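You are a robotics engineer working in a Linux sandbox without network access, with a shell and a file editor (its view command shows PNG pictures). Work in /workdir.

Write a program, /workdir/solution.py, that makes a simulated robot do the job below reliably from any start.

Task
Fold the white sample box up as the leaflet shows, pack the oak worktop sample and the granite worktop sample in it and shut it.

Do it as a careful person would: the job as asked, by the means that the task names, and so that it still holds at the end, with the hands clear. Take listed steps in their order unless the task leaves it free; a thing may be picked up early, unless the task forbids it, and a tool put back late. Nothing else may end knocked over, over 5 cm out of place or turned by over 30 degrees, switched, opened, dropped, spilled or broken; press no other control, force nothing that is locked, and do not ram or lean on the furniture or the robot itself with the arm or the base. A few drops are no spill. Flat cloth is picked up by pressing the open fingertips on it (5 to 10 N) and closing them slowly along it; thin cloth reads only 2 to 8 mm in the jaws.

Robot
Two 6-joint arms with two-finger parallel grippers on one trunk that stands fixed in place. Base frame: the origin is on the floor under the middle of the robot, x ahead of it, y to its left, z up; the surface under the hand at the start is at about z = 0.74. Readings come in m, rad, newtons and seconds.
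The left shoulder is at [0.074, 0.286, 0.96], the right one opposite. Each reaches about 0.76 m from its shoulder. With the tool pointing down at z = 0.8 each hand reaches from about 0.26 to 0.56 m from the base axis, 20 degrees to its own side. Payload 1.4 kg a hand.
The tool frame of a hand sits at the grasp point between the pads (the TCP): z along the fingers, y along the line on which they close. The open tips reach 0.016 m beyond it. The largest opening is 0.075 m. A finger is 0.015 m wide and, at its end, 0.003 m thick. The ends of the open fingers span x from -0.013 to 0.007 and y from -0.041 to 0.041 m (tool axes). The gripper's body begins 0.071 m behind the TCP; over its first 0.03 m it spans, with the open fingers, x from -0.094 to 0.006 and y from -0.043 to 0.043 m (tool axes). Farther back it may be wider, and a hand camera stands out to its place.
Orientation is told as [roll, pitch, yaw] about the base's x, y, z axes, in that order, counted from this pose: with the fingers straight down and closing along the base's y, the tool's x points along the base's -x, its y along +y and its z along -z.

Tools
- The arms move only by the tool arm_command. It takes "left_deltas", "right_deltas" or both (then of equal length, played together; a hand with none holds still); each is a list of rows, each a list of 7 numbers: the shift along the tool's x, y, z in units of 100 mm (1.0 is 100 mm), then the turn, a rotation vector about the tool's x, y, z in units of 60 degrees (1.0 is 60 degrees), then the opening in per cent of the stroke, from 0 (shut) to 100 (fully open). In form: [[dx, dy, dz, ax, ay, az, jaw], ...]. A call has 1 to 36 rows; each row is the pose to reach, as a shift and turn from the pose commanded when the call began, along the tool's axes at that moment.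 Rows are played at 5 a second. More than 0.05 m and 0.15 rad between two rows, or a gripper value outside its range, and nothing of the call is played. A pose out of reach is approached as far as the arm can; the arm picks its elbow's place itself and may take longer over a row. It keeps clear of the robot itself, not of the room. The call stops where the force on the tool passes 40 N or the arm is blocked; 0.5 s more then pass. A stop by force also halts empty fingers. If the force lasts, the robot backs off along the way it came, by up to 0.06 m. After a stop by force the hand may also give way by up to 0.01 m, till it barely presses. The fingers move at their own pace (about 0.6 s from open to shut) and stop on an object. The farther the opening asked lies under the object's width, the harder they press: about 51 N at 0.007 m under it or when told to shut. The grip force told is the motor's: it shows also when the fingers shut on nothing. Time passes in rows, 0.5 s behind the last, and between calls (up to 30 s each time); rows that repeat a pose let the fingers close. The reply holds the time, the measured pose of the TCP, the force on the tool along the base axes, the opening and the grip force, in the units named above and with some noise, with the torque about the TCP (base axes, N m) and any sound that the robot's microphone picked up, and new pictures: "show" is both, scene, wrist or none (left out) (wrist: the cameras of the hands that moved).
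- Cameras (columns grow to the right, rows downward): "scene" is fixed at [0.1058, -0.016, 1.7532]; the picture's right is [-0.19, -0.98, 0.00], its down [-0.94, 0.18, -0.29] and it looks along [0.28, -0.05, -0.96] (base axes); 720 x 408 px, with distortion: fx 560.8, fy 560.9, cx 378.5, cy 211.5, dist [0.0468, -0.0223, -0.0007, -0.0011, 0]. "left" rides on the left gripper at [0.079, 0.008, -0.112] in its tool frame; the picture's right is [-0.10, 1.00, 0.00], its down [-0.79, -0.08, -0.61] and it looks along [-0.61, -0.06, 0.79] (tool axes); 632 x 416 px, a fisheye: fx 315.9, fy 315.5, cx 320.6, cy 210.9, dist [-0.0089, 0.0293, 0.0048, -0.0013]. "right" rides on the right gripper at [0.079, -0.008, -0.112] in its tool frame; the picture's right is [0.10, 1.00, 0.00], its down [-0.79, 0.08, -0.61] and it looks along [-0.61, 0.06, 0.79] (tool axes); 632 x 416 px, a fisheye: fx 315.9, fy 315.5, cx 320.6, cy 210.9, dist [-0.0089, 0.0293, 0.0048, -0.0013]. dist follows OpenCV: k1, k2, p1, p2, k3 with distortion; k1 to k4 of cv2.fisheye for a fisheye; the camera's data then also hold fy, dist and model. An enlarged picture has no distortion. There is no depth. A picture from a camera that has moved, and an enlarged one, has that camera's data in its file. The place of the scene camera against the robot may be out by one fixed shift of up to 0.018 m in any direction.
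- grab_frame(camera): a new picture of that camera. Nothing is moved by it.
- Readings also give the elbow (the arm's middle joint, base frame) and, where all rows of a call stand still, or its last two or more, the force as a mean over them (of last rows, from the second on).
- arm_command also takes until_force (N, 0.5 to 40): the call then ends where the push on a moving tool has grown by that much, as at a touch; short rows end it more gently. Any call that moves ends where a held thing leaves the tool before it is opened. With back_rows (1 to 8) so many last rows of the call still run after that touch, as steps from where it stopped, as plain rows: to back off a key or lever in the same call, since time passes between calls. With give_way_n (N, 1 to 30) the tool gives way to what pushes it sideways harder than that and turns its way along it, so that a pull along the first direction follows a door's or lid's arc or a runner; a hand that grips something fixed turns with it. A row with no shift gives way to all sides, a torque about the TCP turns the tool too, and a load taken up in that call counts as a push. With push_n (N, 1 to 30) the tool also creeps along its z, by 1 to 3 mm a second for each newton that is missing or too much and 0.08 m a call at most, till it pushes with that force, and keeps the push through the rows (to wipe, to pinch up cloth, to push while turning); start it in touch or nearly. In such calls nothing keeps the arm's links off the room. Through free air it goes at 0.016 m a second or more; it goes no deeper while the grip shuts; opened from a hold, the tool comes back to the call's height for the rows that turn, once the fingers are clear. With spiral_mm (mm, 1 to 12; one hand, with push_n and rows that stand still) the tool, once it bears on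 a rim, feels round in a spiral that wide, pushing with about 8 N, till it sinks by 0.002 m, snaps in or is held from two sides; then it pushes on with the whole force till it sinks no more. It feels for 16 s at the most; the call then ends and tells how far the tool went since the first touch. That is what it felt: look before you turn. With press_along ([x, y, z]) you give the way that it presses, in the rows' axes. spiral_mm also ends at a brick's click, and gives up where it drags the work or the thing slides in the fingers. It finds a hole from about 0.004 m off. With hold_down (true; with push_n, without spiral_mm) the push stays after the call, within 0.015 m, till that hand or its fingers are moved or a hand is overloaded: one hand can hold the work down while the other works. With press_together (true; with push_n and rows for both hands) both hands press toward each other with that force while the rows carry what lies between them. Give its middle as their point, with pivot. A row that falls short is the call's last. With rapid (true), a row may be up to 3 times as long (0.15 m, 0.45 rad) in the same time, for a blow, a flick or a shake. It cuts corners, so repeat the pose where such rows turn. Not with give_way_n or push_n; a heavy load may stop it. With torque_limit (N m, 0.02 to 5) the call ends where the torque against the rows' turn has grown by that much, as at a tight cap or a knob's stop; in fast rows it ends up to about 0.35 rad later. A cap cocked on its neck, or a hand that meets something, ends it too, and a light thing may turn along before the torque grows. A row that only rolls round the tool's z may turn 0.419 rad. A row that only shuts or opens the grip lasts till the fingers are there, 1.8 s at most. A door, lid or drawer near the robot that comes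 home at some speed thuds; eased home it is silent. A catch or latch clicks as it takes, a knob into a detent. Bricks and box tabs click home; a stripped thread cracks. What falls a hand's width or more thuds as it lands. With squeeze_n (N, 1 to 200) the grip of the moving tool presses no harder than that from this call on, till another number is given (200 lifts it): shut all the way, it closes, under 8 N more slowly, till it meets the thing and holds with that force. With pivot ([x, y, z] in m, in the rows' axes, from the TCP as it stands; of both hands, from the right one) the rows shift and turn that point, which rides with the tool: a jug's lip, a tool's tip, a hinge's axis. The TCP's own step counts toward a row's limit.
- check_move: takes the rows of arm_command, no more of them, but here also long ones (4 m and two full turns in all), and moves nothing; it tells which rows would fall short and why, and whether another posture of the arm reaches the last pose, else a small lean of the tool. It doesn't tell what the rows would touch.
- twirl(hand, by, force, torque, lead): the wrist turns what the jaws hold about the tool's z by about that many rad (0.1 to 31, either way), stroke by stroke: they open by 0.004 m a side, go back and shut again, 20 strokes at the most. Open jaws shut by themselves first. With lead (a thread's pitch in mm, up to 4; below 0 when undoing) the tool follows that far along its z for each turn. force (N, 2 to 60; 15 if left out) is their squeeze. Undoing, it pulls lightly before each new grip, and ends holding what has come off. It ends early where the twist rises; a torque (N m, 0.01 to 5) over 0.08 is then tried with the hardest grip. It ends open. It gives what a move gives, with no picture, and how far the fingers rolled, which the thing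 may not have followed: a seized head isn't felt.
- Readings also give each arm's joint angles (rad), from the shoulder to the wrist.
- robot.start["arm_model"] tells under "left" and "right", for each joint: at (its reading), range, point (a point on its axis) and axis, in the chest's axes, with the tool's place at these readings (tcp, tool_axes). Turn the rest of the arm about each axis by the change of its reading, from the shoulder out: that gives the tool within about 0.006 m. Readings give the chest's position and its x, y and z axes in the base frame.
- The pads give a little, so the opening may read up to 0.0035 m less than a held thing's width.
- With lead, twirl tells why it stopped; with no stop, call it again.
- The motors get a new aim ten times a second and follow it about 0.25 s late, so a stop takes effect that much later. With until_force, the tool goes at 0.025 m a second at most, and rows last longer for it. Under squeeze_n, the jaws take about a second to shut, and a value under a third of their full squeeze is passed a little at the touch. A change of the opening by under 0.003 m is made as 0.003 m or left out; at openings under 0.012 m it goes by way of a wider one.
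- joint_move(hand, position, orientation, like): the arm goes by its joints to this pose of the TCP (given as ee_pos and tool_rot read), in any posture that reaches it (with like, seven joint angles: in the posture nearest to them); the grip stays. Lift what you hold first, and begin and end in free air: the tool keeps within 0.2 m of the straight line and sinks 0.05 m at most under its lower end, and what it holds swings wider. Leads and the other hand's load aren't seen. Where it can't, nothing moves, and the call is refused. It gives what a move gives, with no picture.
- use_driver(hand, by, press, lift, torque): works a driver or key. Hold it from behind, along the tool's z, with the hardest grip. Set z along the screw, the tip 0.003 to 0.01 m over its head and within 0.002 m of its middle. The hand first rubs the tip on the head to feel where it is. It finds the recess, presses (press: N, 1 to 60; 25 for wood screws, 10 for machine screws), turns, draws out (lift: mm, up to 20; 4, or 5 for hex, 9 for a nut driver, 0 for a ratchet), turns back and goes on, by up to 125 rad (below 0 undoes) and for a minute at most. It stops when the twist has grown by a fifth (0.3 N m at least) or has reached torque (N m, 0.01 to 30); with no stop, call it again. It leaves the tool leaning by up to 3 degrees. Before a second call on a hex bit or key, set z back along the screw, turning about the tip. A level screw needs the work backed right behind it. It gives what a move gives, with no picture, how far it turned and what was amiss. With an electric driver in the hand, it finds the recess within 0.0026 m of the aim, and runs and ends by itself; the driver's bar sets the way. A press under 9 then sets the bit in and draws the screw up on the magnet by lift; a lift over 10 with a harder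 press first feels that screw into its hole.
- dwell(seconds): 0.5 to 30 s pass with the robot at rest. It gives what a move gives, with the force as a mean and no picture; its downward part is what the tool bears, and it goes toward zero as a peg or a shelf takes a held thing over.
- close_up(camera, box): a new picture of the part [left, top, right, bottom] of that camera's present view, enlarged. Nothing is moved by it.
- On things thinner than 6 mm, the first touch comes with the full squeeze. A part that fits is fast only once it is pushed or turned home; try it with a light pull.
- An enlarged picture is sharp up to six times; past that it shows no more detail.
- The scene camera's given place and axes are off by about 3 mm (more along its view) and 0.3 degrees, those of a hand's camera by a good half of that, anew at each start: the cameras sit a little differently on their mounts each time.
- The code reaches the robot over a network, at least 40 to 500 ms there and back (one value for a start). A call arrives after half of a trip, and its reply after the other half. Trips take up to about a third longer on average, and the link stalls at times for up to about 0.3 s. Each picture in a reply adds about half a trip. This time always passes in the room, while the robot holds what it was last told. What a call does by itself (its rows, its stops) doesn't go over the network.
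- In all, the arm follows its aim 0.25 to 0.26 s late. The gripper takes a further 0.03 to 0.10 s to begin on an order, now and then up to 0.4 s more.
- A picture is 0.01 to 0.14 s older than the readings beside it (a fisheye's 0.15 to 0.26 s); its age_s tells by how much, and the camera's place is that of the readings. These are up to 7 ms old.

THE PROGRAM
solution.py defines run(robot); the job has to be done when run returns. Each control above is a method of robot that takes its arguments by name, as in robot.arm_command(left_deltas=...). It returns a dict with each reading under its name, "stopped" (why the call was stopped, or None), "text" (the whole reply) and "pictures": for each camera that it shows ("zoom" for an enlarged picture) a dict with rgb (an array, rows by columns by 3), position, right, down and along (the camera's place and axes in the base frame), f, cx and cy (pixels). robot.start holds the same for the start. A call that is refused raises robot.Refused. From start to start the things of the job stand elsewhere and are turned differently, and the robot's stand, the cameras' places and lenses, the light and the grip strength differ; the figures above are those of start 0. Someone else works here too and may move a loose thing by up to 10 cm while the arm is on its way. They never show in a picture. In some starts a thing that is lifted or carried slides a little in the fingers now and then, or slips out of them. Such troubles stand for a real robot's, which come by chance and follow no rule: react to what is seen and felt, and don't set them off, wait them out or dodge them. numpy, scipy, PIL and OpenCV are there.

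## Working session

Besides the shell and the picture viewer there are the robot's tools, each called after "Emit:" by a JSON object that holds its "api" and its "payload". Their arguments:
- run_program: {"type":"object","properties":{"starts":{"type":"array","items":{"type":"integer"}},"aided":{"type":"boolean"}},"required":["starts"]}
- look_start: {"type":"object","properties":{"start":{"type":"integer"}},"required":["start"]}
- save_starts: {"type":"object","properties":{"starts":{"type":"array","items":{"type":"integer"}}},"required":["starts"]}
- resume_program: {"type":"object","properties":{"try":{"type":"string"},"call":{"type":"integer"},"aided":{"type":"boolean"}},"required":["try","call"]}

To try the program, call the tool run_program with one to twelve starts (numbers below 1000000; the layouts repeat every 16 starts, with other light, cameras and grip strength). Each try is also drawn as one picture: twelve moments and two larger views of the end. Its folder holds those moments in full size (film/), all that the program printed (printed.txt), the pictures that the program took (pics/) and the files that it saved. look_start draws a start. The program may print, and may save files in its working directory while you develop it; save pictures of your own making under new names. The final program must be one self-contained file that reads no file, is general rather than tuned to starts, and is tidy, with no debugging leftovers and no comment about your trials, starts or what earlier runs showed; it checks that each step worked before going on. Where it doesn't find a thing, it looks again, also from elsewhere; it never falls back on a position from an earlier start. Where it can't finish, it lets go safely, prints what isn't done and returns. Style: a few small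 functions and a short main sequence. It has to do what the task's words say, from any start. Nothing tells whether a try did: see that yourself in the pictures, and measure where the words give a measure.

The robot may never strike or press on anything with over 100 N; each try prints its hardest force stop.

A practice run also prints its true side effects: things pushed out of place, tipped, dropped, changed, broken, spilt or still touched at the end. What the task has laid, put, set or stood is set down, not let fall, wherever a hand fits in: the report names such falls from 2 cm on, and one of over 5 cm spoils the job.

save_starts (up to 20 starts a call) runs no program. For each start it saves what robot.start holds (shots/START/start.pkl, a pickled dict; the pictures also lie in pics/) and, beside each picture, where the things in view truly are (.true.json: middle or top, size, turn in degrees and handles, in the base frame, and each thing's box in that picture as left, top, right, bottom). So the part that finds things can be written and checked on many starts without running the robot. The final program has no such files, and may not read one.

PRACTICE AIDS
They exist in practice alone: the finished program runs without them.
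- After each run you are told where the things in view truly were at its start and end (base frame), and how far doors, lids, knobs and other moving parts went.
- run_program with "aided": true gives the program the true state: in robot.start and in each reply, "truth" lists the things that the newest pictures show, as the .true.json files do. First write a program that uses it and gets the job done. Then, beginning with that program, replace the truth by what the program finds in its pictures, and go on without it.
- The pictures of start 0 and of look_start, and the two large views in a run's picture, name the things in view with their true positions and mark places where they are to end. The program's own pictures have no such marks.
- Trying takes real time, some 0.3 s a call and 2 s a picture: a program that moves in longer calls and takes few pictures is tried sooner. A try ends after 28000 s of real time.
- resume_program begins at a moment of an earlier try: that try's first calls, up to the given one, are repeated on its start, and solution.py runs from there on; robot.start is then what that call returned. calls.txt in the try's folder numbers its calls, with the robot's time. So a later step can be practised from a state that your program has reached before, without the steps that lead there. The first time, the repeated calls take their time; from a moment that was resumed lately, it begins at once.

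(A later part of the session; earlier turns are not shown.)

```bash
cd /workdir; cat src/i_fold.py
```

```text
# ------------------------------------------------------------------- folding

# A panel that is levered up: its length, how far it is bent, the least angle that it
# must spring back to, and places along its hinge where the hand may stand.
Crease = namedtuple('Crease', 'length goal least stands')
CREASES = {'side': Crease(50, 155, 44, (0, -25, 25, -50, 50)), 'wing': Crease(42, 170, 86, (213, 200, 226)),
           'flap': Crease(43, 108, 48, (0, -20, 20))}
FLAT_DIP, STROKE_LEAN = -3.5, 35
STROKE_PRESS = -22 * UP


def stroke_path(crease, start):
    """One stroke that levers a panel up between the fingers, one of which stands on its parent.

    Returns how far inside the hinge that finger stands, whether the stroke gets
    to the goal, and rows of the fold's angle, the hand's lean and the opening.
    """
    length, goal = crease[:2]
    inset, leans = min(52, 70 - 4 * (start < 6) - length * cos(start)), np.linspace(0, STROKE_LEAN, 8)
    reach = (length * sin(start) + 1.5 + inset * sin(leans)) / length
    last, square = reach[-1] > 1.15, STROKE_LEAN + 90
    angles = np.minimum(goal, leans + np.degrees(np.arcsin(np.minimum(reach, 1))))
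    end = goal if last else angles[-1]
    if last:
        angles = np.linspace(start, min(goal, square), 8)
    path = [(angle, lean, min(OPEN, inset * cos(lean) + length * cos(angle - lean) + 1.5))
            for angle, lean in zip(angles, leans)]
    for angle in np.linspace(angles[-1], end, int((end - angles[-1]) / 7) + 2)[1:]:
        radius = inset * sin(STROKE_LEAN)
        x, z = inset + radius * cos(angle) + 1.4 * sin(angle), radius * sin(angle) - 1.4 * cos(angle) - 1.4
        path.append((angle, np.degrees(np.arctan2(z, x)), np.hypot(x, z)) if angle > square else path[-1])
    return inset, last, path


def stroke_goal(box, name, inset, stand, skew, flip, lean, opening):
    """The pose of a stroke, given by the fingertip that stands inside the hinge."""
    panel = PANELS[name]
    outward = box.way(*panel.outward, 0)
    hinge = np.cross(outward, UP)
    R = about(hinge, lean) @ about(outward, skew) @ frame(-UP, flip * hinge)
    foot = np.array(panel.outward) * (panel.hinge - inset) + np.abs(panel.outward[::-1]) * stand
    return Goal(box.at(*foot, 3), R, tip=finger(R, -outward, opening + 2) + (leading(R, -UP) - TIP) * [1, 0, 0])


def plan_stroke(rig, name, start):
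    """Choose how to do a stroke. It needs the table under the inner finger, and no table edge in the outer one's way."""
    crease, outward = CREASES[name.split()[-1]], rig.box.way(*PANELS[name].outward, 0)
    inset, _, path = stroke_path(crease, start)
    clouds = [obstacles(rig, {name: angle}) for angle in (start, path[3][0], path[7][0], path[-1][0])]

    def options():
        for stand, skew, flip in itertools.product(crease.stands, (0, -10, 10, -20, 20, -30, 30), (1, -1)):
            pose = functools.partial(stroke_goal, rig.box, name, inset, stand, skew, flip)
            first = pose(FLAT_DIP * (start < 6), OPEN)
            inner = (first.point[0] - rig.table_edge) / MM
            if inner < 25 or start < 6 and 0 < inner + (inset + crease.length) * outward[0] < 21:
                continue
            pressed = [goal.but(push=STROKE_PRESS) for goal in (first, *(pose(*path[k][1:]) for k in (3, 7, -1)))]
            free = first.up(0.065), pose(STROKE_LEAN, OPEN).up(0.03), pose(STROKE_LEAN / 2, OPEN).up(0.065)
            stations = [(goal, clouds[0]) for goal in free] + list(zip(pressed, clouds))
            for arm in rig.arms:
                cost = max(0, 22 - arm.strength(pressed[2])) / 10 + abs(skew) / 60 + abs(stand - crease.stands[0]) / 400
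                yield Option(arm, (inset, stand, skew, flip), cost, stations)

    return choose(options())


def lever(rig, name):
    """Fold a panel on by one stroke.

    A flat one is first lifted by friction on its edge. Too little push lets the edge slip
    and too much drags the box, so the push is varied from try to try.
    """
    crease, start = CREASES[name.split()[-1]], max(0, rig.box.angles[name])
    inset, last, path = stroke_path(crease, start)
    arm, choice = plan_stroke(rig, name, start)[:2]
    flat, outward = start < 6, rig.box.way(*PANELS[name].outward, 0)
    press, inward, pinch = STROKE_PRESS, -2 * outward, 0 if last else 8

    def pose(lean, opening):
        return stroke_goal(rig.box, name, *choice, lean, opening)

    if flat:
        inward, pinch = -outward * ((4, 5.5, 2.5)[rig.flat_strokes[name] % 3] - outward[0]), 22
        rig.flat_strokes[name] += 1
    park(arm.other)
    travel(arm, pose(FLAT_DIP * flat, OPEN).up(0.065).but(jaw=OPEN))
    align(arm)
    arm.move(*touch_down(pose(FLAT_DIP * flat, OPEN), 13), Goal(push=press, rows=3))
    opening = min(OPEN, inset + crease.length * cos(start) + 1.5)
    goals = [pose(lean, gap).but(jaw=gap - pinch, push=press + inward * (1 + (angle > 110)), rows=1 + flat)
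             for angle, lean, gap in ((start, 0, opening), *path[1:])]
    if flat:
        arm.move(pose(FLAT_DIP, opening).but(push=press + inward, rows=2), goals[0].but(R=None, rows=6),
                 goals[0].but(rows=8), *(goal.but(rows=4) for goal in goals[1:4]), squeeze_n=12)
        goals = goals[4:]
    free = pose(STROKE_LEAN, OPEN).but(jaw=OPEN)
    goals += [Goal(push=press + inward, rows=6 if last else 3),
              pose(*path[7][1:]).but(jaw=path[7][2], push=press, rows=3), free.but(push=0.6 * press, rows=4),
              Goal(push=0.3 * press, rows=2), Goal(rows=2), free.up(0.03), pose(STROKE_LEAN / 2, OPEN).up(0.065)]
    arm.move(*goals, squeeze_n=24 if last else 9)


def hold_lid(rig, busy=None, steady=False):
    hold(rig.lid_arm, [(0, 215, 3), (-30, 215, 3), (0, 190, 3)], 20, 1, busy=busy, steady=steady)


def side_goal(box, name, stand, lean, skew, spin, angle, force=0, gap=0):
    """The pose in which the shut fingertips push a side over from outside, or wait a gap short of it."""
    sign = PANELS[name].outward[0]
    edge, axes = box.folded({name: angle}).on(name, 136.5 * sign, stand, -CARD / 2 - gap)
    outward, upright = box.way(sign, 0, 0), max(angle, 90)
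    R = about(np.cross(UP, outward), lean) @ about(outward, skew) @ frame(-UP, box.way(0, spin, 0))
    return Goal(edge - 9 * MM * (outward * cos(upright) + UP * sin(upright)), R, 0,
                force * unit(axes[:, 2] - 0.3 * UP * (angle > 120)), 2, leading(R, -outward))


def press_side(rig, name):
    """Push a side over and press it down hard, as its ears resist, so that it springs back to upright."""
    arm, start = rig.front_arm, rig.box.angles[name]
    force, clouds = 26 if start < 80 else 28, [obstacles(rig, {name: angle}) for angle in (start, 150)]

    def options():
        for choice in itertools.product((0, -20, -40), (0, 15, -15), (0, 15, -15, 30, -30), (1, -1)):
            first, last = side_goal(rig.box, name, *choice, start, 0, 12), side_goal(rig.box, name, *choice, 152, force)
            cost = max(0, 32 - arm.strength(last)) / 10 + np.abs(choice[:3]) @ (0.004, 0.01, 0.01)
            yield Option(arm, choice, cost, [(first.up(0.05), clouds[0]), (first, clouds[0]), (last, clouds[1])])

    def pose(*state):
        return side_goal(rig.box, name, *option.choice, *state)

    option = choose(options())
    park(arm)
    hold_lid(rig, sweep(option))
    travel(arm, pose(start, 0, 12).up(0.05))
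    align(arm, steady=True)
    over = [pose(angle, np.interp(angle, (start, 140), (0.5, 6))) for angle in np.linspace(start, 140, 8)]
    arm.move(pose(start, 0, 12), Goal(), *over, over[-1])
    arm.move(pose(152, force).but(rows=6), pose(152, force).but(rows=11), over[-1].but(rows=4),
             *(pose(angle) for angle in (125, 110, 95, 85)), pose(85, 0, 10).up(0.05))
    lift_off(arm.other)


def fold_ear(rig, name, goal=160):
    """Swing an ear well in, so that it springs back to square, while the other hand holds the box."""
    side, (_, end) = PANELS[name].parent, PANELS[name].outward
    across, start, rest = PANELS[side].outward[0], rig.box.angles[name], 0.6 * (goal - 15)
    arm, skews = rig.front_arm if end < 0 else rig.lid_arm, (0, -6, 6, -15, 15, -30, 30)
    spot = (134, 120.5) if name == 'far back ear' else (130 * across, 117.3 * end)

    def cost(skew, flip):
        """The fingers' broad heel had best point away from the hinge, or else be tilted up off the side."""
        lean = skew * across * end
        if flip * across * end > 0:
            return 0.3 + abs(lean - 6) / 60 + max(0, -lean / 6)
        return abs(lean) / 60 + (end > 0) * max(0, lean / 15)

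    def options():
        for lead in (0, 15, 30, 45):
            shapes = [rig.box.folded({side: 89, name: angle}) for angle in (*np.linspace(start + lead, goal, 6), rest)]
            for option in grip_options(arm, shapes, name, [spot], (-across, 0), skews, cost):
                yield option._replace(choice=(lead, option.choice), cost=option.cost + lead / 40)

    option = choose(options())
    lead, choice = option.choice
    park(arm)
    if end < 0:
        hold_lid(rig, sweep(option))
    else:
        hold(arm.other, [(0, -73, 52), (-45, -73, 52), (45, -73, 52)], 14, -1, (35, 25, 45), sweep(option))
    pose = take(option._replace(choice=choice), {side: 89, name: start + lead}, min(OPEN, 40 + 0.8 * lead))
    there = [pose({side: 89, name: angle}).but(push=-1.5 * UP) for angle in np.linspace(start + lead, goal, 12)[1:]]
    back = [pose({side: 89, name: angle}) for angle in np.linspace(goal, rest, 5)[1:]]
    arm.move(*there, there[-1].but(rows=4))
    arm.move(*back, *letting_go(back[-1], 27))
    lift_off(arm.other)


def front_folds(front, top, inner, *_):
    return {'front': front, 'top': top, 'inner': inner}


CURLED, SPRUNG = front_folds(45, 47, 0), front_folds(52, 45, 66)
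# The three folds of the front wall, and the forces along the wall and across it that crease them.
FRONT_PATH = ((14, 10, 6, 0, 1), (20, 25, 8, 0.3, 4), (26, 50, 8, 0, 5), (26, 75, 8, 0, 4), (22, 102, 8, 0, 2),
              (40, 84, 6, 2, 2), (60, 66, 3, 3.5, 2), (84, 50, 0, 4.5, 3), (65, 52, 0, 2, 1), (46, 54, 0, 0, 0))


def reach_under_front(option):
    """Get one finger under the flat front edge while the other hand tips the box up by its side."""
    arm, rig = option.arm, option.arm.rig
    R = grip_goal(rig.box.folded(front_folds(0, 36, 0)), *option.choice).R
    park(arm.other)
    travel(arm, Goal(rig.box.at(0, -196, 50), R, 36, tip=finger(R, -UP, 40)))
    align(arm)
    spots = [(-127, y) for y in (10, 30, 50)]
    side = take(choose(grip_options(arm.other, [rig.box], 'near side', spots, (1, 0)), body(arm)), {}, 38, True)({})
    arm.other.move(side.up(0.028).but(push=0.6 * UP, rows=4))
    arm.move(Goal(rig.box.at(0, -196, 6)), Goal(rows=2), Goal(rig.box.at(0, -166, 6), rows=4), Goal())
    arm.other.move(side.but(rows=4), *letting_go(side))


def crease_front(rig):
    """Grip the front's end and bend its top fold and its foot, so that it stays half curled."""
    arm, box = rig.front_arm, rig.box
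    shapes = [box.folded(front_folds(*FRONT_PATH[k])) for k in (0, 2, 4, 7, 9)]
    option = choose(grip_options(arm, shapes, 'inner', [(0, -175)], (0, 1), (0, -12, 12, -25, 25)))

    def pose(front, top, inner, along, across):
        shape = rig.box.folded(front_folds(front, top, inner))
        goal, fold = grip_goal(shape, *option.choice), shape.on('inner', 0, -132.3)[0]
        push = shape.way(0, sin(front), cos(front)) * along + shape.way(0, cos(front), -sin(front)) * across
        return goal.but(point=fold, tip=goal.R.T @ (fold - goal.point), push=push, rows=2)

    if box.on('inner', 0, -181)[0][2] < TABLE + 0.02:
        reach_under_front(option)
        hold_lid(rig, sweep(option), steady=True)
        first = grip_goal(rig.box.folded(front_folds(*FRONT_PATH[0])), *option.choice)
        arm.move(first.but(jaw=0, push=1.5 * UP, rows=4), Goal(push=1.5 * UP, rows=2))
        if arm.opening() < 1:
            raise Setback('the fingers missed the card')
    else:
        hold_lid(rig, sweep(option))
        take(option, {}, 45)
    path = [pose(*row) for row in FRONT_PATH]
    arm.move(*path[1:3], path[2], *path[3:5], path[4])
    arm.move(*path[5:8], path[7].but(rows=4), *path[8:], *letting_go(path[-1].but(push=None), 34))
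    lift_off(arm.other)


# The three folds as the front is rolled over, and the force inwards and upwards.
ROLL_PATH = ((78, 86, 6, 1, -4.5), (84, 98, 8, 2, -6.5), (89, 110, 9, 2.5, -7.5), (90, 119, 12, 3, -7.5),
             (90, 120, 22, 3, -7), (90, 120, 31, 3, -7), (90, 102, 54, 3, -6), (90, 82, 80, 3, -5), (90, 66, 105, 3, -4))


def roll_path(box):
    """Rows of the outer fingertip's place, the span to the inner one and the force, for rolling the front over."""
    def tips(*folds):
        shape = box.folded(front_folds(*folds))
        return shape.on('front', 0, -99.5, -1.5)[0], *shape.on('inner', 0, -162.3, -1.5)

    outer, inner, _ = tips(*ROLL_PATH[0])
    span, now = inner - outer, [box.angles[name] for name in ('front', 'top', 'inner')]
    path = [(tips(*now)[1] - span + box.way(0, *shift) * MM, span, None) for shift in ((-25, 45), (-22, 0))]
    for *folds, force in ((*now, 0), (60, 64, 2, 1.2), (72, 75, 4, 3)):
        _, inner, R = tips(*folds)
        path.append((inner - span, span, force * R[:, 2]))
    for row in ROLL_PATH:
        outer, inner, _ = tips(*row)
        path.append((outer, inner - outer, box.way(0, *row[3:])))
    return path


def roll_front(rig):
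    """Raise the curled front between the open fingers, close them so that it rolls over the ears, and lock it."""
    arm, points = rig.front_arm, obstacles(rig, front_folds(90, 90, 90))

    def poses(skew, flip):
        for point, span, push in roll_path(rig.box):
            way, opening = unit(span), np.linalg.norm(span) / MM
            R = about(way, skew) @ frame(np.cross(way, rig.box.way(1, 0, 0)) * rig.box.lid_side, rig.box.way(flip, 0, 0))
            yield Goal(point, R, opening, push, 2, finger(R, -way, opening))

    option = choose(Option(arm, choice, abs(choice[0]) / 60, [(goal, points) for goal in poses(*choice)])
                    for choice in itertools.product((0, -12, 12, -25, 25), (1, -1)))
    park(arm)
    hold_lid(rig, sweep(option))
    travel(arm, next(poses(*option.choice)))
    align(arm)
    path = list(poses(*option.choice))
    for part in (path[1:6], path[6:9], path[9:11], path[11:]):
        arm.move(*part, part[-1])
    rig.box = rig.box.folded(LOCKED)
    drive_tabs(arm, option.choice[1])


def wall_pinch(box, flip):
    return Goal(box.at(0, -73.5, 23), frame(-UP, box.way(flip, 0, 0)), tip=TIP)


def drive_tabs(arm, flip):
    """Pinch the double wall lightly and slide down it, which drags the tabs into their slots, then seat it from above."""
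    rig, pinch = arm.rig, wall_pinch(arm.rig.box, flip)
    across = max((about(UP, turn) @ pinch.R for turn in (50, -50)), key=lambda R: joint_room(arm.posture(pinch.tcp, R)))
    for jaw in (6.7, 7.6, 5.6):
        down = pinch.up(-0.012).but(push=-26 * UP)
        arm.move(pinch.but(rows=2), Goal(jaw=jaw), Goal(push=-2 * UP, rows=4))
        arm.move(down.but(rows=8), down, pressing=True)
        crest = Goal(np.r_[arm.pose(TIP)[0][:2], TABLE + 0.054] + rig.box.way(0, 3 * MM, 0), tip=TIP)
        arm.move(arm.relax(), Goal(jaw=17), Goal(rows=2))
        if rig.clicked:
            break
    arm.move(Goal(jaw=24), crest.up(0.015), Goal(R=across, jaw=0), *touch_down(crest, 13))
    arm.move(Goal(push=-29 * UP, rows=8), Goal(push=-29 * UP, rows=4), pressing=True)
    lift_off(arm)
    lift_off(arm.other)


def lock_front(rig):
    """Lock a front wall that stands rolled over with its tabs short of their slots."""
    arm, points = rig.front_arm, obstacles(rig)
    option = choose(Option(arm, flip, 0, [(wall_pinch(rig.box, flip).up(height), points) for height in (0.06, 0)])
                    for flip in (1, -1))
    park(arm)
    hold_lid(rig, sweep(option))
    travel(arm, wall_pinch(rig.box, option.choice).up(0.06).but(jaw=36))
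    align(arm)
    drive_tabs(arm, option.choice)
```

```bash
cd /workdir; cat src/d_arm.py src/g_watch.py src/h_touch.py
```

```text
# ------------------------------------------------------------------ the arms

class Goal(namedtuple('Goal', 'point R jaw push rows tip', defaults=(None, None, None, None, 1, None))):
    """A place for a point of the tool (tip), the tool's axes, the opening, the force to press
    with and the least number of rows. What is left out stays as it was, but a push ends."""

    @property
    def tcp(self):
        return self.point - self.R @ self.tip

    def but(self, **changes):
        return self._replace(**changes)

    def moved(self, shift):
        return self.but(point=self.point + shift)

    def up(self, height):
        return self.moved(UP * height)

    def back(self, distance):
        return self.moved(-self.R[:, 2] * distance)


Command = namedtuple('Command', 'p R jaw')


def tool_axes(angles):
    return Rotation.from_euler('xyz', angles).as_matrix() @ DOWN


class Arm:
    """One arm, with the corrections that make its readings agree with its camera."""

    def __init__(self, rig, name):
        self.rig, self.name, self.side = rig, name, 1 if name == 'left' else -1
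        self.calibration = np.zeros(18)     # joint offsets, shift and turn of the base, and of the camera
        self.fix = np.zeros(6)              # shift and turn that hold near the present pose
        self.sense = np.zeros(6)            # the way each joint last moved
        self.command = Command(*self.reading(), OPEN)
        self.aim, self.in_doubt = None, False

    @property
    def other(self):
        return next(arm for arm in self.rig.arms if arm is not self)

    def reading(self):
        return np.array(self.rig.last[self.name + '_ee_pos']), tool_axes(self.rig.last[self.name + '_tool_rot'])

    def opening(self):
        return self.rig.last[self.name + '_opening'] / MM

    def joints(self):
        q = inverse(self.side, *self.reading())
        if q is None:
            a, s = self.rig.last[self.name + '_joint angles'], self.side
            q = np.array([-s * a[0], a[1], a[3] - np.pi / 2, a[4], s * (a[5] - np.pi / 2), -s * a[6]])
        return q

    def chain(self, q=None):
        return true_chain(self.side, self.calibration, self.joints() if q is None else q)

    def pose(self, tip=TCP):
        chain = self.chain()
        R = rotation(self.fix[3:]) @ chain.R
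        return chain.p + self.fix[:3] + R @ tip, R

    def posture(self, p, R):
        """The joint readings at which the tool truly has this pose, or None."""
        base, level = shoulder(self.side), rotation(-self.calibration[9:12])
        q = inverse(self.side, base + level @ (p - self.fix[:3] - self.calibration[6:9] - base),
                    level @ rotation(-self.fix[3:]) @ R)
        return q - self.calibration[:6] if q is not None and joint_room(q - self.calibration[:6]) > 0 else None

    def strength(self, goal):
        """About the hardest that the tool can press down at a goal."""
        q = self.posture(goal.tcp, goal.R)
        if q is None:
            return 0
        J = jacobian(self.chain(q), goal.tcp)
        return 0.185 / np.linalg.norm(J / STIFFNESS @ J[2])

    def give(self, goal, q):
        """How far the soft joints must be sent past a posture for the tool to press as a goal says."""
        chain = forward(self.side, q)
        give = goal.push @ jacobian(chain, chain.p + chain.R @ goal.tip) / STIFFNESS
        return give * min(1, 0.185 / (1e-9 + np.linalg.norm(forward(self.side, q + give).p - chain.p)))

    def command_for(self, goal, previous):
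        """The pose to ask for so that the tool gets to a goal in spite of friction and load, and its posture."""
        q = self.posture(goal.tcp, goal.R)
        if q is None:
            raise Setback('a pose is out of reach')
        self.sense = np.where(abs(q - previous) > 3e-4, np.clip((q - previous) / 0.002, -1, 1), self.sense)
        return Command(*forward(self.side, q + STICTION * self.sense + self.give(goal, q))[:2], goal.jaw), q

    def rows(self, *goals):
        start = self.aim or Goal(*self.pose(), self.command.jaw, np.zeros(3), 1, TCP)
        rows, q = [], self.joints()
        for goal in goals:
            kept = start.but(push=np.zeros(3))
            goal = Goal(*(old if new is None else new for old, new in zip(kept, goal)))
            turn = rotation_vector(goal.R @ start.R.T)
            count = int(np.ceil(max(goal.rows, np.linalg.norm(goal.point - start.point) / 0.02,
                                    np.linalg.norm(turn) / 0.1, np.linalg.norm(goal.push - start.push) / 5) - 1e-6))
            for share in np.arange(1, count + 1) / count:
                between = Goal(*(a + (b - a) * share for a, b in zip(start, goal)))
                command, q = self.command_for(between.but(R=rotation(turn * share) @ start.R), q)
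                rows.append(command)
            start = goal
        self.aim = start
        return rows

    def move(self, *goals, **options):
        self.rig.play({self: self.rows(*goals)}, **options)

    def relax(self):
        """Take the place that the hand has got to as its aim; returns a goal that ends its push."""
        push = self.aim.push if self.aim else np.zeros(3)
        self.aim = Goal(*self.pose(), self.command.jaw, push, 1, TCP)
        return self.aim.but(push=None, jaw=None, rows=3)

    def swing(self, q):
        """Go to a posture by the joints."""
        p, R = forward(self.side, q)[:2]
        like = [-self.side * q[0], q[1], 0, q[2] + np.pi / 2, q[3], self.side * q[4] + np.pi / 2, -self.side * q[5]]
        self.rig.call('joint_move', hand=self.name, position=p.tolist(), like=[float(a) for a in like],
                      orientation=Rotation.from_matrix(R @ DOWN).as_euler('xyz').tolist())
        self.command = Command(p, R, self.command.jaw)

    def outline(self):
        """Clouds of points whose hulls cover the fingers and the rest of the hand."""
        p, R = self.pose()
        fingers = [(FINGER + [0, self.opening() * MM / 2, 0]) * [1, s, 1] for s in (1, -1)]
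        return [points @ R.T + p for points in fingers + [corners(block[None]) for block in PALM]]

    def camera(self, picture):
        """Place and axes of the camera in the tool frame, as the robot tells them."""
        p, R = self.reading()
        return R.T @ (picture['position'] - p), R.T @ np.c_[picture['right'], picture['down'], picture['along']]

    def look(self):
        picture = self.rig.call('grab_frame', camera=self.name)['pictures'][self.name]
        self.fix = np.zeros(6)
        mount = self.camera(picture)
        eye, axes, pivot = true_camera(self.side, self.calibration, self.joints(), mount)
        view = View(picture, eye, axes, pivot, self.outline()[:3] + self.other.outline())
        view.joints, view.mount = self.joints(), mount
        return view


def true_chain(side, calibration, q):
    chain, base, tilt = forward(side, q + calibration[:6]), shoulder(side), rotation(calibration[9:12])
    points = (np.vstack([chain.p, chain.points]) - base) @ tilt.T + base + calibration[6:9]
    return Chain(points[0], tilt @ chain.R, points[1:], chain.axes @ tilt.T)


def true_camera(side, calibration, q, mount):
    p, R = true_chain(side, calibration, q)[:2]
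    return p + R @ (mount[0] + calibration[12:15]), R @ rotation(calibration[15:]) @ mount[1], p


def short_steps(start, rows):
    """Rows (a command for each arm) cut up so that none is too long for the robot."""
    steps = []
    for row in rows:
        turns = [rotation_vector(b.R @ a.R.T) for a, b in zip(start, row)]
        count = int(np.ceil(max(1, *(np.linalg.norm(b.p - a.p) / 0.048 for a, b in zip(start, row)),
                                *(np.linalg.norm(turn) / 0.145 for turn in turns))))
        steps += [[Command(a.p + (b.p - a.p) * share, rotation(turn * share) @ a.R, b.jaw)
                   for a, b, turn in zip(start, row, turns)] for share in np.arange(1, count + 1) / count]
        start = row
    return steps


def delta(start, to):
    shift, turn = start.R.T @ (to.p - start.p) * 10, rotation_vector(start.R.T @ to.R) * 3 / np.pi
    return [*shift.tolist(), *turn.tolist(), float(np.clip(100 * to.jaw / OPEN, 0, 100))]


class Rig:
    """The robot, and what is known of the things on the table."""

    def __init__(self, robot):
        self.robot, self.last = robot, robot.start
        self.arms = Arm(self, 'left'), Arm(self, 'right')
        self.box = None
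        self.samples, self.packed = {}, {}
        self.table_edge, self.table_sides, self.leaflet = 0.1, {-1: -0.5, 1: 0.5}, (0.52, -0.5, 0.5)
        self.bare = np.zeros(PLAN.shape[:2], bool)
        self.clicked, self.near_wing_due, self.nudge = False, False, 0
        self.flat_strokes = dict.fromkeys(NAMES, 0)

    @property
    def lid_arm(self):
        return self.arms[self.box.lid_side < 0]

    @property
    def front_arm(self):
        return self.lid_arm.other

    def call(self, tool, **arguments):
        try:
            reply = getattr(self.robot, tool)(**arguments)
        except self.robot.Refused as refusal:
            raise Setback(f'refused: {refusal}') from None
        if 'left_ee_pos' in reply:
            self.last = reply
        self.clicked |= bool(re.search(r'heard.*click', reply['text']))
        return reply

    def play(self, paths, pressing=False, carrying=False, **options):
        """Play the arms' rows together. A stop is a setback unless the hand is meant to press hard."""
        todo = [[paths[arm][min(i, len(paths[arm]) - 1)] if arm in paths else arm.command for arm in self.arms]
                for i in range(max(map(len, paths.values())))]
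        moving, slips = list(paths), 0
        while todo:
            rows = short_steps([arm.command for arm in self.arms], todo)
            now, todo = rows[:36], rows[36:]
            deltas = {arm.name + '_deltas': [delta(arm.command, row[k]) for row in now]
                      for k, arm in enumerate(self.arms) if arm in moving}
            reply = self.call('arm_command', show='none', **deltas, **options)
            stop, short = reply['stopped'] or '', 'out of reach' in reply['text']
            for arm, command in zip(self.arms, now[-1]):
                halted = stop or short and arm in moving
                arm.command = Command(*arm.reading(), command.jaw) if halted else command
            if 'left the tool' in stop and not carrying and slips < 4:
                todo = rows[max(0, int(re.search(r'row (\d+)', stop)[1]) - 2):]
                moving, slips, options = self.arms, slips + 1, {}
            elif stop or short:
                for arm in self.arms if stop else moving:
                    arm.aim = None
                if pressing:
                    return
                raise Setback(stop or 'a pose is out of reach')


# ---------------------------------------------------------- watching the box

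def fit(box, views, ranges, freedom=1.0):
    """Fit the box, lying about as given, to the pictures, and search the named folds through their ranges."""
    fullest = max(views, key=lambda view: len(support(box, view)))
    for view in views:
        view.correct(np.zeros(6))
    box = box.shifted(slide(box, fullest))
    if ranges:
        box = unfold(refine(box, views, freedom=freedom, reaches=(5, 3))[0], views, ranges)
    held = LOCKED if box.angles['inner'] > 80 else ()
    loose = [(name, 6 if name in ranges else 3) for name in NAMES[1:]
             if name in ranges or name not in held and max(box.angles[name], box.angles[PANELS[name].parent]) > 3]
    return refine(box, views, loose, freedom)[0]


def align(arm, steady=False):
    """Take up from a look how the hand truly stands to the box.

    Steady keeps the box's reckoned place, by which the other hand is working. A poor
    match is a setback; less is asked of the next one, as the box is inspected in between.
    """
    rig, view = arm.rig, arm.look()
    if len(support(rig.box, view)) <= 40:
        return
    seen = fit(rig.box, [view], {}, 0.2)
    arm.in_doubt = agreement(seen, view) < (0.35 if arm.in_doubt else 0.55)
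    if arm.in_doubt or steady and np.linalg.norm(seen.centre - rig.box.centre) > 0.012:
        raise Setback('the box is not as it was')
    rig.box = rig.box if steady else seen
    back = about(UP, rig.box.place[2] - seen.place[2])
    p = back @ (view.pivot + view.error[:3] - seen.centre) + rig.box.centre
    arm.fix = np.r_[p - view.pivot, rotation_vector(back @ rotation(view.error[3:]))]


def best_fit(guesses, views, ranges):
    """The guess that fits the pictures best, fitted, or None if the first picture bears out none."""
    fits = []
    for guess in guesses:
        if len(support(guess, views[0])) > 40:
            box = fit(guess, views, ranges)
            if agreement(box, views[0]) > 0.65:
                fits.append((evidence(box, views), box))
    return max(fits, key=lambda pair: pair[0])[1] if fits else None


def search(rig, ranges, shapes):
    """Look for the box all over the table."""
    for (x, y), arm in itertools.product(LOOKOUTS[:3], rig.arms):
        park(arm.other)
        view = face(arm, np.array([x, y, TABLE]), 0.45)
        yaws = rig.box.place[2] + np.arange(-45, 46, 3)
        box = best_fit([guess for shape in shapes for guess in locate(shape, view, yaws)[:2]], [view], ranges)
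        if box and box.place[0] < rig.leaflet[0]:
            return box
    raise Unfinished('the box was lost from sight')


def inspect(rig, ranges, *expected):
    """Measure the box's place and the named folds with both cameras, beginning from the folds known and expected.

    Returns the nearer picture.
    """
    shapes = [rig.box.folded(angles) for angles in ({}, *expected)]
    chosen = np.isin(SURFACE_PANEL, [NAMES.index(name) for name in ranges or ['floor']])
    spot = (2 * shapes[-1].surface()[chosen].mean(0) + rig.box.centre) / 3
    arm = min(rig.arms, key=lambda arm: parked(arm) - 0.1 * arm.side * np.sign(spot[1]))
    park(arm.other)
    views = [face(arm, spot, 0.32), arm.other.look()]
    rig.box = best_fit(shapes, views, ranges) or search(rig, ranges, shapes)
    return views[0]


# ---------------------------------------------------- holding and gripping card

def leading(R, way):
    """The point of the shut fingertips that comes first when they move this way."""
    return TIP + np.clip(8 * R.T @ way, -1, 1) * [8, 3, 0] * MM


def finger(R, way, opening):
    """The tip of the finger that lies this way from the other."""
    return TIP + [0, np.sign(R[:, 1] @ way) * opening / 2 * MM, 0]


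def touch_down(goal, force):
    """Goals that bring the tool gently down on a place and press there."""
    return goal.up(8 * MM), Goal(), goal.up(-5 * MM).but(rows=3), Goal(), goal.but(push=-UP * force, rows=3)


def hold(arm, spots, force, away, leans=(15, 25, 35, 0), busy=None, steady=False, spins=(0, 90, 180, 270)):
    """Press the box down at one of the spots with the shut fingers, the hand leaning away along its y."""
    rig, points = arm.rig, obstacles(arm.rig)

    def pose(spot, lean, heading, spin):
        way = about(UP, heading) @ rig.box.way(0, away, 0)
        R = frame(-UP * cos(lean) - way * sin(lean), way) @ about(UP, spin)
        return Goal(rig.box.at(*spot), R, 0, tip=leading(R, -UP))

    def options():
        for choice in itertools.product(spots, leans, (0, -30, 30, -60, 60), spins):
            goal, (spot, lean, heading, _) = pose(*choice), choice
            cost = spots.index(spot) / 20 + abs(lean - leans[0]) / 150 + abs(heading) / 300
            cost += max(0, 1.5 * force - arm.strength(goal)) / 10
            yield Option(arm, choice, cost, [(goal.up(0.07), points), (goal, points)])

    choice = choose(options(), body(arm.other) if busy is None else busy).choice
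    travel(arm, pose(*choice).up(0.07))
    align(arm, steady)
    goal = pose(*choice)
    arm.move(*touch_down(goal, min(force, 0.65 * arm.strength(goal))))


def lift_off(arm, height=0.07):
    start = arm.relax()
    arm.move(start.but(rows=4), Goal(), start.up(height))


def grip_goal(box, name, spot, into, skew, flip):
    """The pose that grips a panel at a spot, the fingers pointing into it, but for a skew."""
    point, R = box.on(name, *spot)
    way = about(UP, skew) @ [*into, 0]
    return Goal(point, frame(R @ way, R @ np.cross(way, UP) * flip), tip=TCP)


def grip_options(arm, shapes, name, spots, into, skews=(0, -15, 15, -30, 30), cost=lambda skew, flip: abs(skew) / 60):
    """Ways to grip a panel and to keep hold of it while the box goes through these shapes."""
    clouds = [obstacles(arm.rig, box=shape) for shape in shapes]
    for spot, skew, flip in itertools.product(spots, skews, (1, -1)):
        choice = name, spot, into, skew, flip
        stations = [(grip_goal(shape, *choice), points) for shape, points in zip(shapes, clouds)]
        ends = [(goal.back(0.045), points) for goal, points in (stations[0], stations[-1])]
        yield Option(arm, choice, cost(skew, flip) + spots.index(spot) / 20, ends + stations)


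def take(option, angles, jaw, steady=False):
    """Grip the card as planned, bringing it to these angles; returns the grip's pose as a function of the folds."""
    arm = option.arm

    def pose(angles):
        return grip_goal(arm.rig.box.folded(angles), *option.choice)

    def astride():
        return pose(angles).but(point=(pose(angles).point + pose({}).point) / 2, jaw=jaw)

    start = astride().back(0.045)
    travel(arm, start.up(0.04) if start.R[2, 2] > -0.8 else start)
    align(arm, steady)
    arm.move(astride().back(0.045), astride().but(rows=3), Goal(), pose(angles).but(jaw=0, rows=3), Goal(rows=3))
    if arm.opening() < 1:
        raise Setback('the fingers missed the card')
    return pose


def letting_go(goal, jaw=32):
    """Goals that open the fingers and draw them off the card."""
    return Goal(jaw=jaw), Goal(rows=2), goal.back(0.048)


def let_go(rig):
    """After a setback: end all pushes, open the fingers and draw the hands back."""
    for arm in rig.arms:
        if parked(arm):
            continue
        start = arm.relax()
        for goals in ((start, Goal(jaw=OPEN * (arm.opening() > 1)), Goal(rows=3)),
                      (start.back(0.04).up(0.01),), (start.back(0.04).up(0.06),)):
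            with contextlib.suppress(Setback):
                arm.move(*goals, squeeze_n=200)
```

```bash
cd /workdir; cat src/e_plan.py; cat dev/h2.py; cat dev/hooks.py; cat dev/h1.py; cat dev/mk.sh
```

```text
# ------------------------------------------------------- planning and travel

def obstacles(rig, angles=None, box=None, without=None):
    """Points on all that stands up from the table."""
    points = [(box or rig.box).folded(angles or {}).surface()] if rig.box else [np.empty((0, 3))]
    top = np.array(list(itertools.product(np.linspace(-0.5, 0.5, 7), np.linspace(-0.5, 0.5, 4), [1]))) * SAMPLE
    points += [top @ about(UP, yaw).T + [x, y, TABLE] for name, (x, y, yaw) in rig.samples.items() if name != without]
    points = np.vstack(points)
    return points[points[:, 2] > TABLE + 6 * MM]


def off_trunk(p, R):
    x, _, z = (np.vstack([PALM_CORNERS, TCP]) @ R.T + p).T
    return np.maximum(x - 0.163, z - 0.92).min()


def clearance(rig, p, R, points, blocks=PALM):
    """Distance of the hand from the table, what stands beside it, the trunk, the leaflet and the given points."""
    x, y, z = (np.vstack([PALM_CORNERS, TCP]) @ R.T + p).T
    foot, right, left = rig.leaflet
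    gaps = [z[:-1] - TABLE, off_trunk(p, R),
            np.maximum(np.minimum(y - rig.table_sides[-1], rig.table_sides[1] - y), z - TABLE - 0.16),
            np.max([foot + 0.3 * (z - TABLE) - x, right - y, y - left, z - TABLE - 0.27], axis=0)]
    if len(points):
        local = ((points - p) @ R)[:, None]
        gaps.append(np.maximum(blocks[:, :3] - local, local - blocks[:, 3:]).max(2))
    return min(gap.min() for gap in gaps)


def body(arm):
    """Balls that cover an arm where it is and where it is told to be."""
    told = inverse(arm.side, *arm.command[:2])
    return np.vstack([balls(arm.chain(q)) for q in (arm.joints(), told) if q is not None])


# A way to do an action: the arm, what else was chosen, its drawback and the poses
# that it passes, each as a goal with the points that the hand must keep off there.
Option = namedtuple('Option', 'arm choice cost stations')


def merit(option, busy):
    arm, room, gap, way = option.arm, 1, 1, None
    for goal, points in option.stations:
        q = arm.posture(goal.tcp, goal.R)
        room = min(room, joint_room(q))
        if room < 0.05:
            return -np.inf
        way = abs(q - arm.joints()).max() if way is None else way
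        gap = min(gap, clearance(arm.rig, goal.tcp, goal.R, points))
        if goal.push is not None:
            gap = min(gap, off_trunk(*forward(arm.side, q + arm.give(goal, q))[:2]))
        if busy is not None:
            gap = min(gap, 0.6 * apart(balls(arm.chain(q)), busy))
        if gap < 2 * MM:
            return -np.inf
    return min(room / 0.25, 1) + min(gap / 0.02, 1) - option.cost - 0.05 * way


def choose(options, busy=None):
    """The option that keeps best off the joint stops, the things about and the busy balls."""
    best, score = None, -np.inf
    for option in options:
        if 2 - option.cost > score and (value := merit(option, busy)) > score:
            best, score = option, value
    if best is None:
        raise NoWay('no way to reach it')
    return best._replace(cost=2 - score)


def sweep(option):
    """Balls that cover the arm at all stations of an option."""
    arm = option.arm
    return np.vstack([balls(arm.chain(arm.posture(goal.tcp, goal.R))) for goal, _ in option.stations])


def raised(arm, q, height):
    """A posture like q with the hand at least so high, drawn in if it has to be."""
    p, R = arm.chain(q)[:2]
    inward = unit((shoulder(arm.side) - p) * [1, 1, 0])
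    for back in (0, 0.03, 0.06, 0.1) if p[2] < height else ():
        high = arm.posture(p + inward * back + UP * (height - p[2]), R)
        if joint_room(high) > 0.02:
            return high
    return q


def leg(start, end):
    """Postures from one to another, with a pause at the end so that no corner is cut."""
    way = abs(end - start).max()
    return [*np.linspace(start, end, int(way / 0.08) + 2)[1:], end] if way else []


def route(arm, end):
    """Postures that lead to the end through free air, no higher than need be."""
    start, points, busy = arm.joints(), obstacles(arm.rig), body(arm.other)
    floor = min(arm.chain(start).p[2], arm.chain(end).p[2], TABLE + 0.1) - 0.025
    best = None
    for height in (0, 0.85, 0.9, 0.96, 1.02, 1.08):
        stops = [start, raised(arm, start, height), raised(arm, end, height), end]
        path = [q for a, b in zip(stops, stops[1:]) for q in leg(a, b)]
        gaps = [min(clearance(arm.rig, c.p, c.R, points, HAND), apart(balls(c), busy), c.p[2] - floor)
                for c in map(arm.chain, path)]
        lack = np.sum(np.maximum(0.02 - np.array(gaps), 0) ** 2)
        if best is None or lack < 0.8 * best[0] - 1e-5:
            best = lack, path
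    return best[1]


def travel(arm, goal):
    """Bring a free hand to a goal."""
    goal = goal.but(jaw=arm.command.jaw if goal.jaw is None else goal.jaw, push=np.zeros(3),
                    tip=TCP if goal.tip is None else goal.tip)
    arm.fix = np.zeros(6)
    end = arm.posture(goal.tcp, goal.R)
    if end is None:
        raise Setback('a pose is out of reach')
    rows = [Command(*forward(arm.side, q)[:2], goal.jaw) for q in route(arm, end) or [end]]
    arm.rig.play({arm: rows}, squeeze_n=200)
    if abs(arm.joints() - end).max() > 0.035:
        arm.swing(end)
    arm.aim, arm.sense = goal, np.zeros(6)


EYE = np.array([79, 0, -112]) * MM
SIGHT = np.array([-sin(23), 0, cos(23)])


def berth(arm):
    """A pose out of the way, with the camera towards the middle of the table."""
    inward = unit([0.16, -0.36 * arm.side, 0])
    return Goal(np.array([0.27, 0.36 * arm.side, 0.97]), frame(inward * sin(25) - UP * cos(25), -inward), OPEN)


def parked(arm):
    return np.linalg.norm(arm.pose()[0] - berth(arm).point) < 0.025


def park(*arms):
    for arm in arms:
        if not parked(arm):
            travel(arm, berth(arm))


def face(arm, target, distance=0.36, headings=(0, -30, -60, -90, 30)):
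    """Bring the camera to where it sees a place well; headings count outwards from straight ahead."""
    points, outward = obstacles(arm.rig), unit((target - shoulder(arm.side)) * [1, 1, 0])

    def options():
        for rank, heading in enumerate(headings):
            for lean in (0, 12, 24, 36):
                R = frame(outward * sin(lean) - UP * cos(lean), about(UP, heading * arm.side) @ [-1, 0, 0])
                goal = Goal(target - R @ (EYE + distance * SIGHT), R, OPEN, tip=TCP)
                yield Option(arm, goal, rank / 5 + lean / 60, [(goal, points), (goal.but(tip=3 * TIP), points)])

    travel(arm, choose(options(), body(arm.other)).choice)
    return arm.look()


FROM=('143_start30',130);WATCH=();ASSIST=False
def state_line(arm,name):
    rig=arm.rig;B=rig.box;p,Rm=arm.pose();o=arm.opening();w=B.way(*PANELS[name].outward,0);h=PANELS[name].hinge
    t=[p+Rm@finger(Rm,s*w,o) for s in (-1,1)];F=np.array(rig.last[arm.name+'_force'])
    rig.call('grab_frame',camera='scene');A=tangles(TRUTH[0],B.lid_side)
    return f"[in {(t[0]-B.centre)@w*1e3-h:.0f} dz{(t[1][2]-t[0][2])*1e3:.1f} o{o:.0f} F{F@w:.0f},{F[2]:.0f} a={A[name]}]"
def probe(rig,name,dip,push,squeeze=12,skew=None):
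    crease=CREASES[name.split()[-1]];inset,last,path=stroke_path(crease,0)
    arm,choice=plan_stroke(rig,name,0)[:2];outward=rig.box.way(*PANELS[name].outward,0);press=-20*UP;inward=-outward*push
    def pose(lean,opening): return stroke_goal(rig.box,name,*choice,lean,opening)
    park(arm.other);travel(arm,pose(dip,OPEN).up(0.065).but(jaw=OPEN));align(arm)
    arm.move(*touch_down(pose(dip,OPEN),13),Goal(push=press,rows=3));out=[state_line(arm,name)]
    opening=inset+crease.length+1.5
    def g(lean,rows): return pose(lean,opening).but(jaw=opening-22,push=press+inward,rows=rows)
    arm.move(pose(dip,opening).but(push=press+inward,rows=2),g(dip,6),squeeze_n=squeeze);out.append(state_line(arm,name))
    for lean,rows in ((0,8),(4,4),(8,4)):
        arm.move(g(lean,rows));out.append(state_line(arm,name))
    arm.move(g(2,3),pose(2,OPEN).but(jaw=OPEN,push=press,rows=4),Goal(push=0.3*press,rows=3),Goal(rows=2),pose(0,OPEN).up(0.065))
    note(dip,push,choice,*out)
def main(rig):
    for dip,push in ((-3.5,5),(-6,5),(-8,5),(-6,8),(-1.5,5),(-3.5,8)):
        try: probe(rig,'far side',dip,push)
        except Setback as e: note('setback',str(e)[:60]);let_go(rig)


# ---- development hooks
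import pickle, time, traceback, builtins
np.set_printoptions(precision=1, suppress=True, linewidth=200)
LOG=[];VIEWS=[];N=[0];TRUTH=[{},{}];RIG=[None];ASSIST=False;FROM=None;WATCH=();DBG=open('dbg.txt','w')
def note(*a): builtins.print(f'[{N[0]}]',*a,file=DBG,flush=True)
def print(*a): note('!!',*a);('looking again' in a[0]) or builtins.print(f'[{N[0]}]',str(a[0])[:110])
TN={'left side':'near side','right side':'far side','left front ear':'near front ear','right front ear':'far front ear','left back ear':'near back ear','right back ear':'far back ear','front wall':'front','wall top':'top','inner wall':'inner','back wall':'back','lid':'lid','lid flap':'flap','left lid wing':'near wing','right lid wing':'far wing'}
def tr(r):
    T=r['truth'] if isinstance(r['truth'],list) else r['truth']['things']
    return {t['name'].replace('white sample box','box').replace('box ',''):t for t in T}
def tangles(T,side):
    A={TN[k]:t['now'] for k,t in T.items() if k in TN}
    return A if side>0 else {k.replace('near','X').replace('far','near').replace('X','far'):v for k,v in A.items()}
def ab(k): return ''.join(w[0] for w in k.split()) if ' ' in k else k
def plain(x):
    if isinstance(x,tuple) and hasattr(x,'_fields'): return ('NT',type(x).__name__,tuple(x))
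    return x
def state(rig):
    return pickle.dumps(([{k:plain(v) for k,v in vars(a).items() if k!='rig'} for a in rig.arms],{k:np.packbits(v) if k=='bare' else v for k,v in vars(rig).items() if k not in('robot','arms','last','box')},None if rig.box is None else (rig.box.place,rig.box.angles),{k:v for k,v in rig.last.items() if k not in('pictures','arm_model','truth')}))
def restore(robot,run,n):
    log=pickle.load(open(f'/workdir/runs/{run}/log.pkl','rb'));arms,d,box,last=pickle.loads(log[n])
    assert abs(last['time_s']-robot.start['time_s'])<25,(last['time_s'],robot.start['time_s'])
    st=robot.start;robot.start=last;rig=Rig(robot);robot.start=st;d['bare']=np.unpackbits(d['bare'])[:rig.bare.size].reshape(rig.bare.shape)>0;vars(rig).update(d);rig.box=box and Box(*box[0],box[1])
    for a,v in zip(rig.arms,arms): vars(a).update({k:globals()[x[1]](*x[2]) if isinstance(x,tuple) and len(x)==3 and isinstance(x[0],str) else x for k,x in v.items()})
    LOG[:]=log[:n];N[0]=n;return rig
def stack(): return [f.name for f in traceback.extract_stack()]
_call=Rig.call
def call(self,tool,**kw):
    LOG.append(state(self));RIG[0]=self
    try: r=_call(self,tool,**kw)
    except Setback: LOG.pop();raise
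    N[0]+=1
    if r.get('stopped'): note('STOP',r['stopped'][:90],stack()[-5:-2])
    if 'out of reach' in r['text']: note([l[:150] for l in r['text'].split('\n') if 'out of reach' in l])
    if re.search('heard',r['text']): note(re.findall('heard.{0,30}',r['text']))
    if tool=='joint_move': note('swing')
    if tool=='grab_frame' and 'truth' in r: TRUTH[:]=[{**TRUTH[0],**tr(r)},tr(r)]
    return r
Rig.call=call
_play=Rig.play
def play(self,paths,**kw):
    try: _play(self,paths,**kw)
    finally:
        S=stack()
        if set(S)&set(WATCH) and 'travel' not in S:
            for a in paths: where(a,[s for s in S if s not in('play','move')][-2])
            if 'truth' in self.last: peek(self)
Rig.play=play
_look=Arm.look
def look(self):
    v=_look(self);b=self.rig.box;v.n=N[0]
    VIEWS.append(dict(n=N[0],hand=self.name,lens=v.lens,jpg=cv2.imencode('.png',v.rgb)[1],mounted=v.mounted,pivot=v.pivot,free=np.packbits(v.free),joints=v.joints,mount=v.mount,box=b and (b.place,dict(b.angles)),truth=TRUTH[-1],tag=stack()[-6:-2]));v.rec=VIEWS[-1];return v
Arm.look=look
def err(rig):
    b=TRUTH[0].get('box')
    if not b or not rig.box: return ''
    return f"err {(rig.box.place[:2]-b['centre'][:2])*1e3} {(rig.box.place[2]-b['yaw']+90)%180-90:.1f}"
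def where(arm,tag='',tip=None):
    tip=(arm.aim.tip if arm.aim else TCP) if tip is None else tip;p,R=arm.pose(tip);B=arm.rig.box
    note(f"   {tag} {arm.name[0]} {B.axes.T@(p-B.centre)*1e3}"+(f" aim {B.axes.T@(arm.aim.point-B.centre)*1e3}" if arm.aim else '')+f" F {B.axes.T@arm.rig.last[arm.name+'_force']} o {arm.opening():.1f}")
def peek(rig,tag=''):
    old=tangles(TRUTH[0],rig.box.lid_side);rig.call('grab_frame',camera='scene')
    note(f'   peek {tag}',err(rig),' '.join(f"{ab(k)}={t}" for k,t in tangles(TRUTH[1],rig.box.lid_side).items() if abs(t-(old.get(k) or 0))>1))
_align=align
def align(arm,steady=False):
    rig=arm.rig;b=rig.box
    try: _align(arm,steady)
    finally:
        d=(rig.box.place-b.place)*[1e3,1e3,1];e=arm.fix*[1e3,1e3,1e3,57,57,57]
        if WATCH or abs(np.r_[d[:2],e[:3]]).max()>3.5 or abs(d[2])>1.2 or not arm.fix.any(): note(' align',stack()[-3],arm.name[0],d,e,err(rig))
_best=best_fit
def best_fit(guesses,views,ranges):
    b=_best(guesses,views,ranges);views[0].rec.update(ranges=ranges,guesses=[(g.place,g.angles) for g in guesses]);AG[0]=b and [f'{agreement(b,v):.2f}' for v in views];return b
AG=[0]
_inspect=inspect
def inspect(rig,ranges,*expected):
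    b=rig.box;view=_inspect(rig,ranges,*expected);A=tangles(TRUTH[0],b.lid_side);now=rig.box.angles
    note('see',' '.join(f"{ab(k)}={now[k]:.0f}"+(f"/{A[k]:.0f}" if k in A else '')+('*' if abs(now[k]-A.get(k,now[k]))>4 else '') for k in NAMES if k in ranges or abs(now[k]-A.get(k,now[k]))>4),'moved',(rig.box.place-b.place)*[1e3,1e3,1],err(rig),*(AG[0] or ()))
    if ASSIST: rig.box=rig.box.folded({k:A[k] for k in A if abs(now[k]-A[k])>5 and k in ranges})
    return view
_sight=sight_samples
def sight_samples(rig,view,names):
    f=_sight(rig,view,names)
    for n in names:
        t=TRUTH[1].get(n+' worktop sample');p=rig.samples.get(n)
        note(n,(p*[1e3,1e3,1] if n in f else 'none'),t and (f"err {(p[:2]-t['centre'][:2])*1e3} {(p[2]-t['yaw']+90)%180-90:.0f}" if n in f else t['centre']))
    return f
_choose=choose
def choose(options,busy=None):
    who=stack()[-3];o=_choose(options,busy)
    if WATCH and who!='face': note(' plan',who,o.arm.name,str(o.choice)[-60:],round(2-o.cost,2))
    return o
def main(rig):
    if rig.box is None: survey(rig);note('survey',err(rig),rig.table_edge,rig.table_sides,rig.leaflet)
    if not rig.samples: find_samples(rig,('oak','granite'))
    fold_box(rig);pack_samples(rig);shut_box(rig);print('done');park(*rig.arms)
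def run(robot):
    rig=restore(robot,*FROM) if FROM else Rig(robot);t=time.time()
    try: main(rig)
    except (Unfinished,Setback) as e: print('END '+str(e));note([f.name for f in traceback.extract_tb(e.__traceback__)][2:])
    except Exception: print('CRASH');note(traceback.format_exc()[-1500:])
    note('real',round(time.time()-t));LOG.append(state(rig));pickle.dump(LOG,open('log.pkl','wb'));pickle.dump(VIEWS,open('views.pkl','wb'))
def wall(arm,tag=''):
    rig=arm.rig;B=rig.box;p,R=arm.pose(TIP);F=B.axes.T@rig.last[arm.name+'_force'];g=rig.last[arm.name+'_grasp_force'];o=arm.opening()
    rig.call('grab_frame',camera='scene');A=tangles(TRUTH[0],B.lid_side);f,t,i=A['front'],A['top'],A['inner']
    note(f"{tag} {f:.1f}/{t:.1f}/{i:.1f} y={49*sin(f-90)+6.8*sin(t+f-90)+50*sin(270-f-t-i):.1f} o={o:.1f} g={g:.0f} p={B.axes.T@(p-B.centre)*1e3} F={F.round()}")
    return t
def stepwise(names,angles,every=1):
    _move=Arm.move
    def move(self,*goals,**kw):
        S=stack()
        if S[-3] not in names: return _move(self,*goals,**kw)
        for k in range(0,len(goals),every):
            _move(self,*goals[k:k+every],**kw);rig=self.rig;B=rig.box;o=self.opening();L=rig.last
            P=[B.axes.T@(self.pose(TIP+[0,s*o/2e3,0])[0]-B.centre)*1e3 for s in ((1,-1) if o>8 else (0,))];F=B.axes.T@L[self.name+'_force'];g=L[self.name+'_grasp_force']
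            rig.call('grab_frame',camera='scene');A=tangles(TRUTH[0],B.lid_side);b=TRUTH[0]['box']
            note(self.name[0],k,*(p.round().astype(int) for p in P),f'o{o:.0f} g{g:.0f}',F.round().astype(int),*(f'{ab(a)}={A.get(a)}' for a in angles),(np.array(b['centre'][:2])*1e3).astype(int),b['yaw'])
    Arm.move=move
ASSIST=False
cat /workdir/src/[a-z]_*.py /workdir/dev/hooks.py /workdir/dev/$1 > /workdir/solution.py
```

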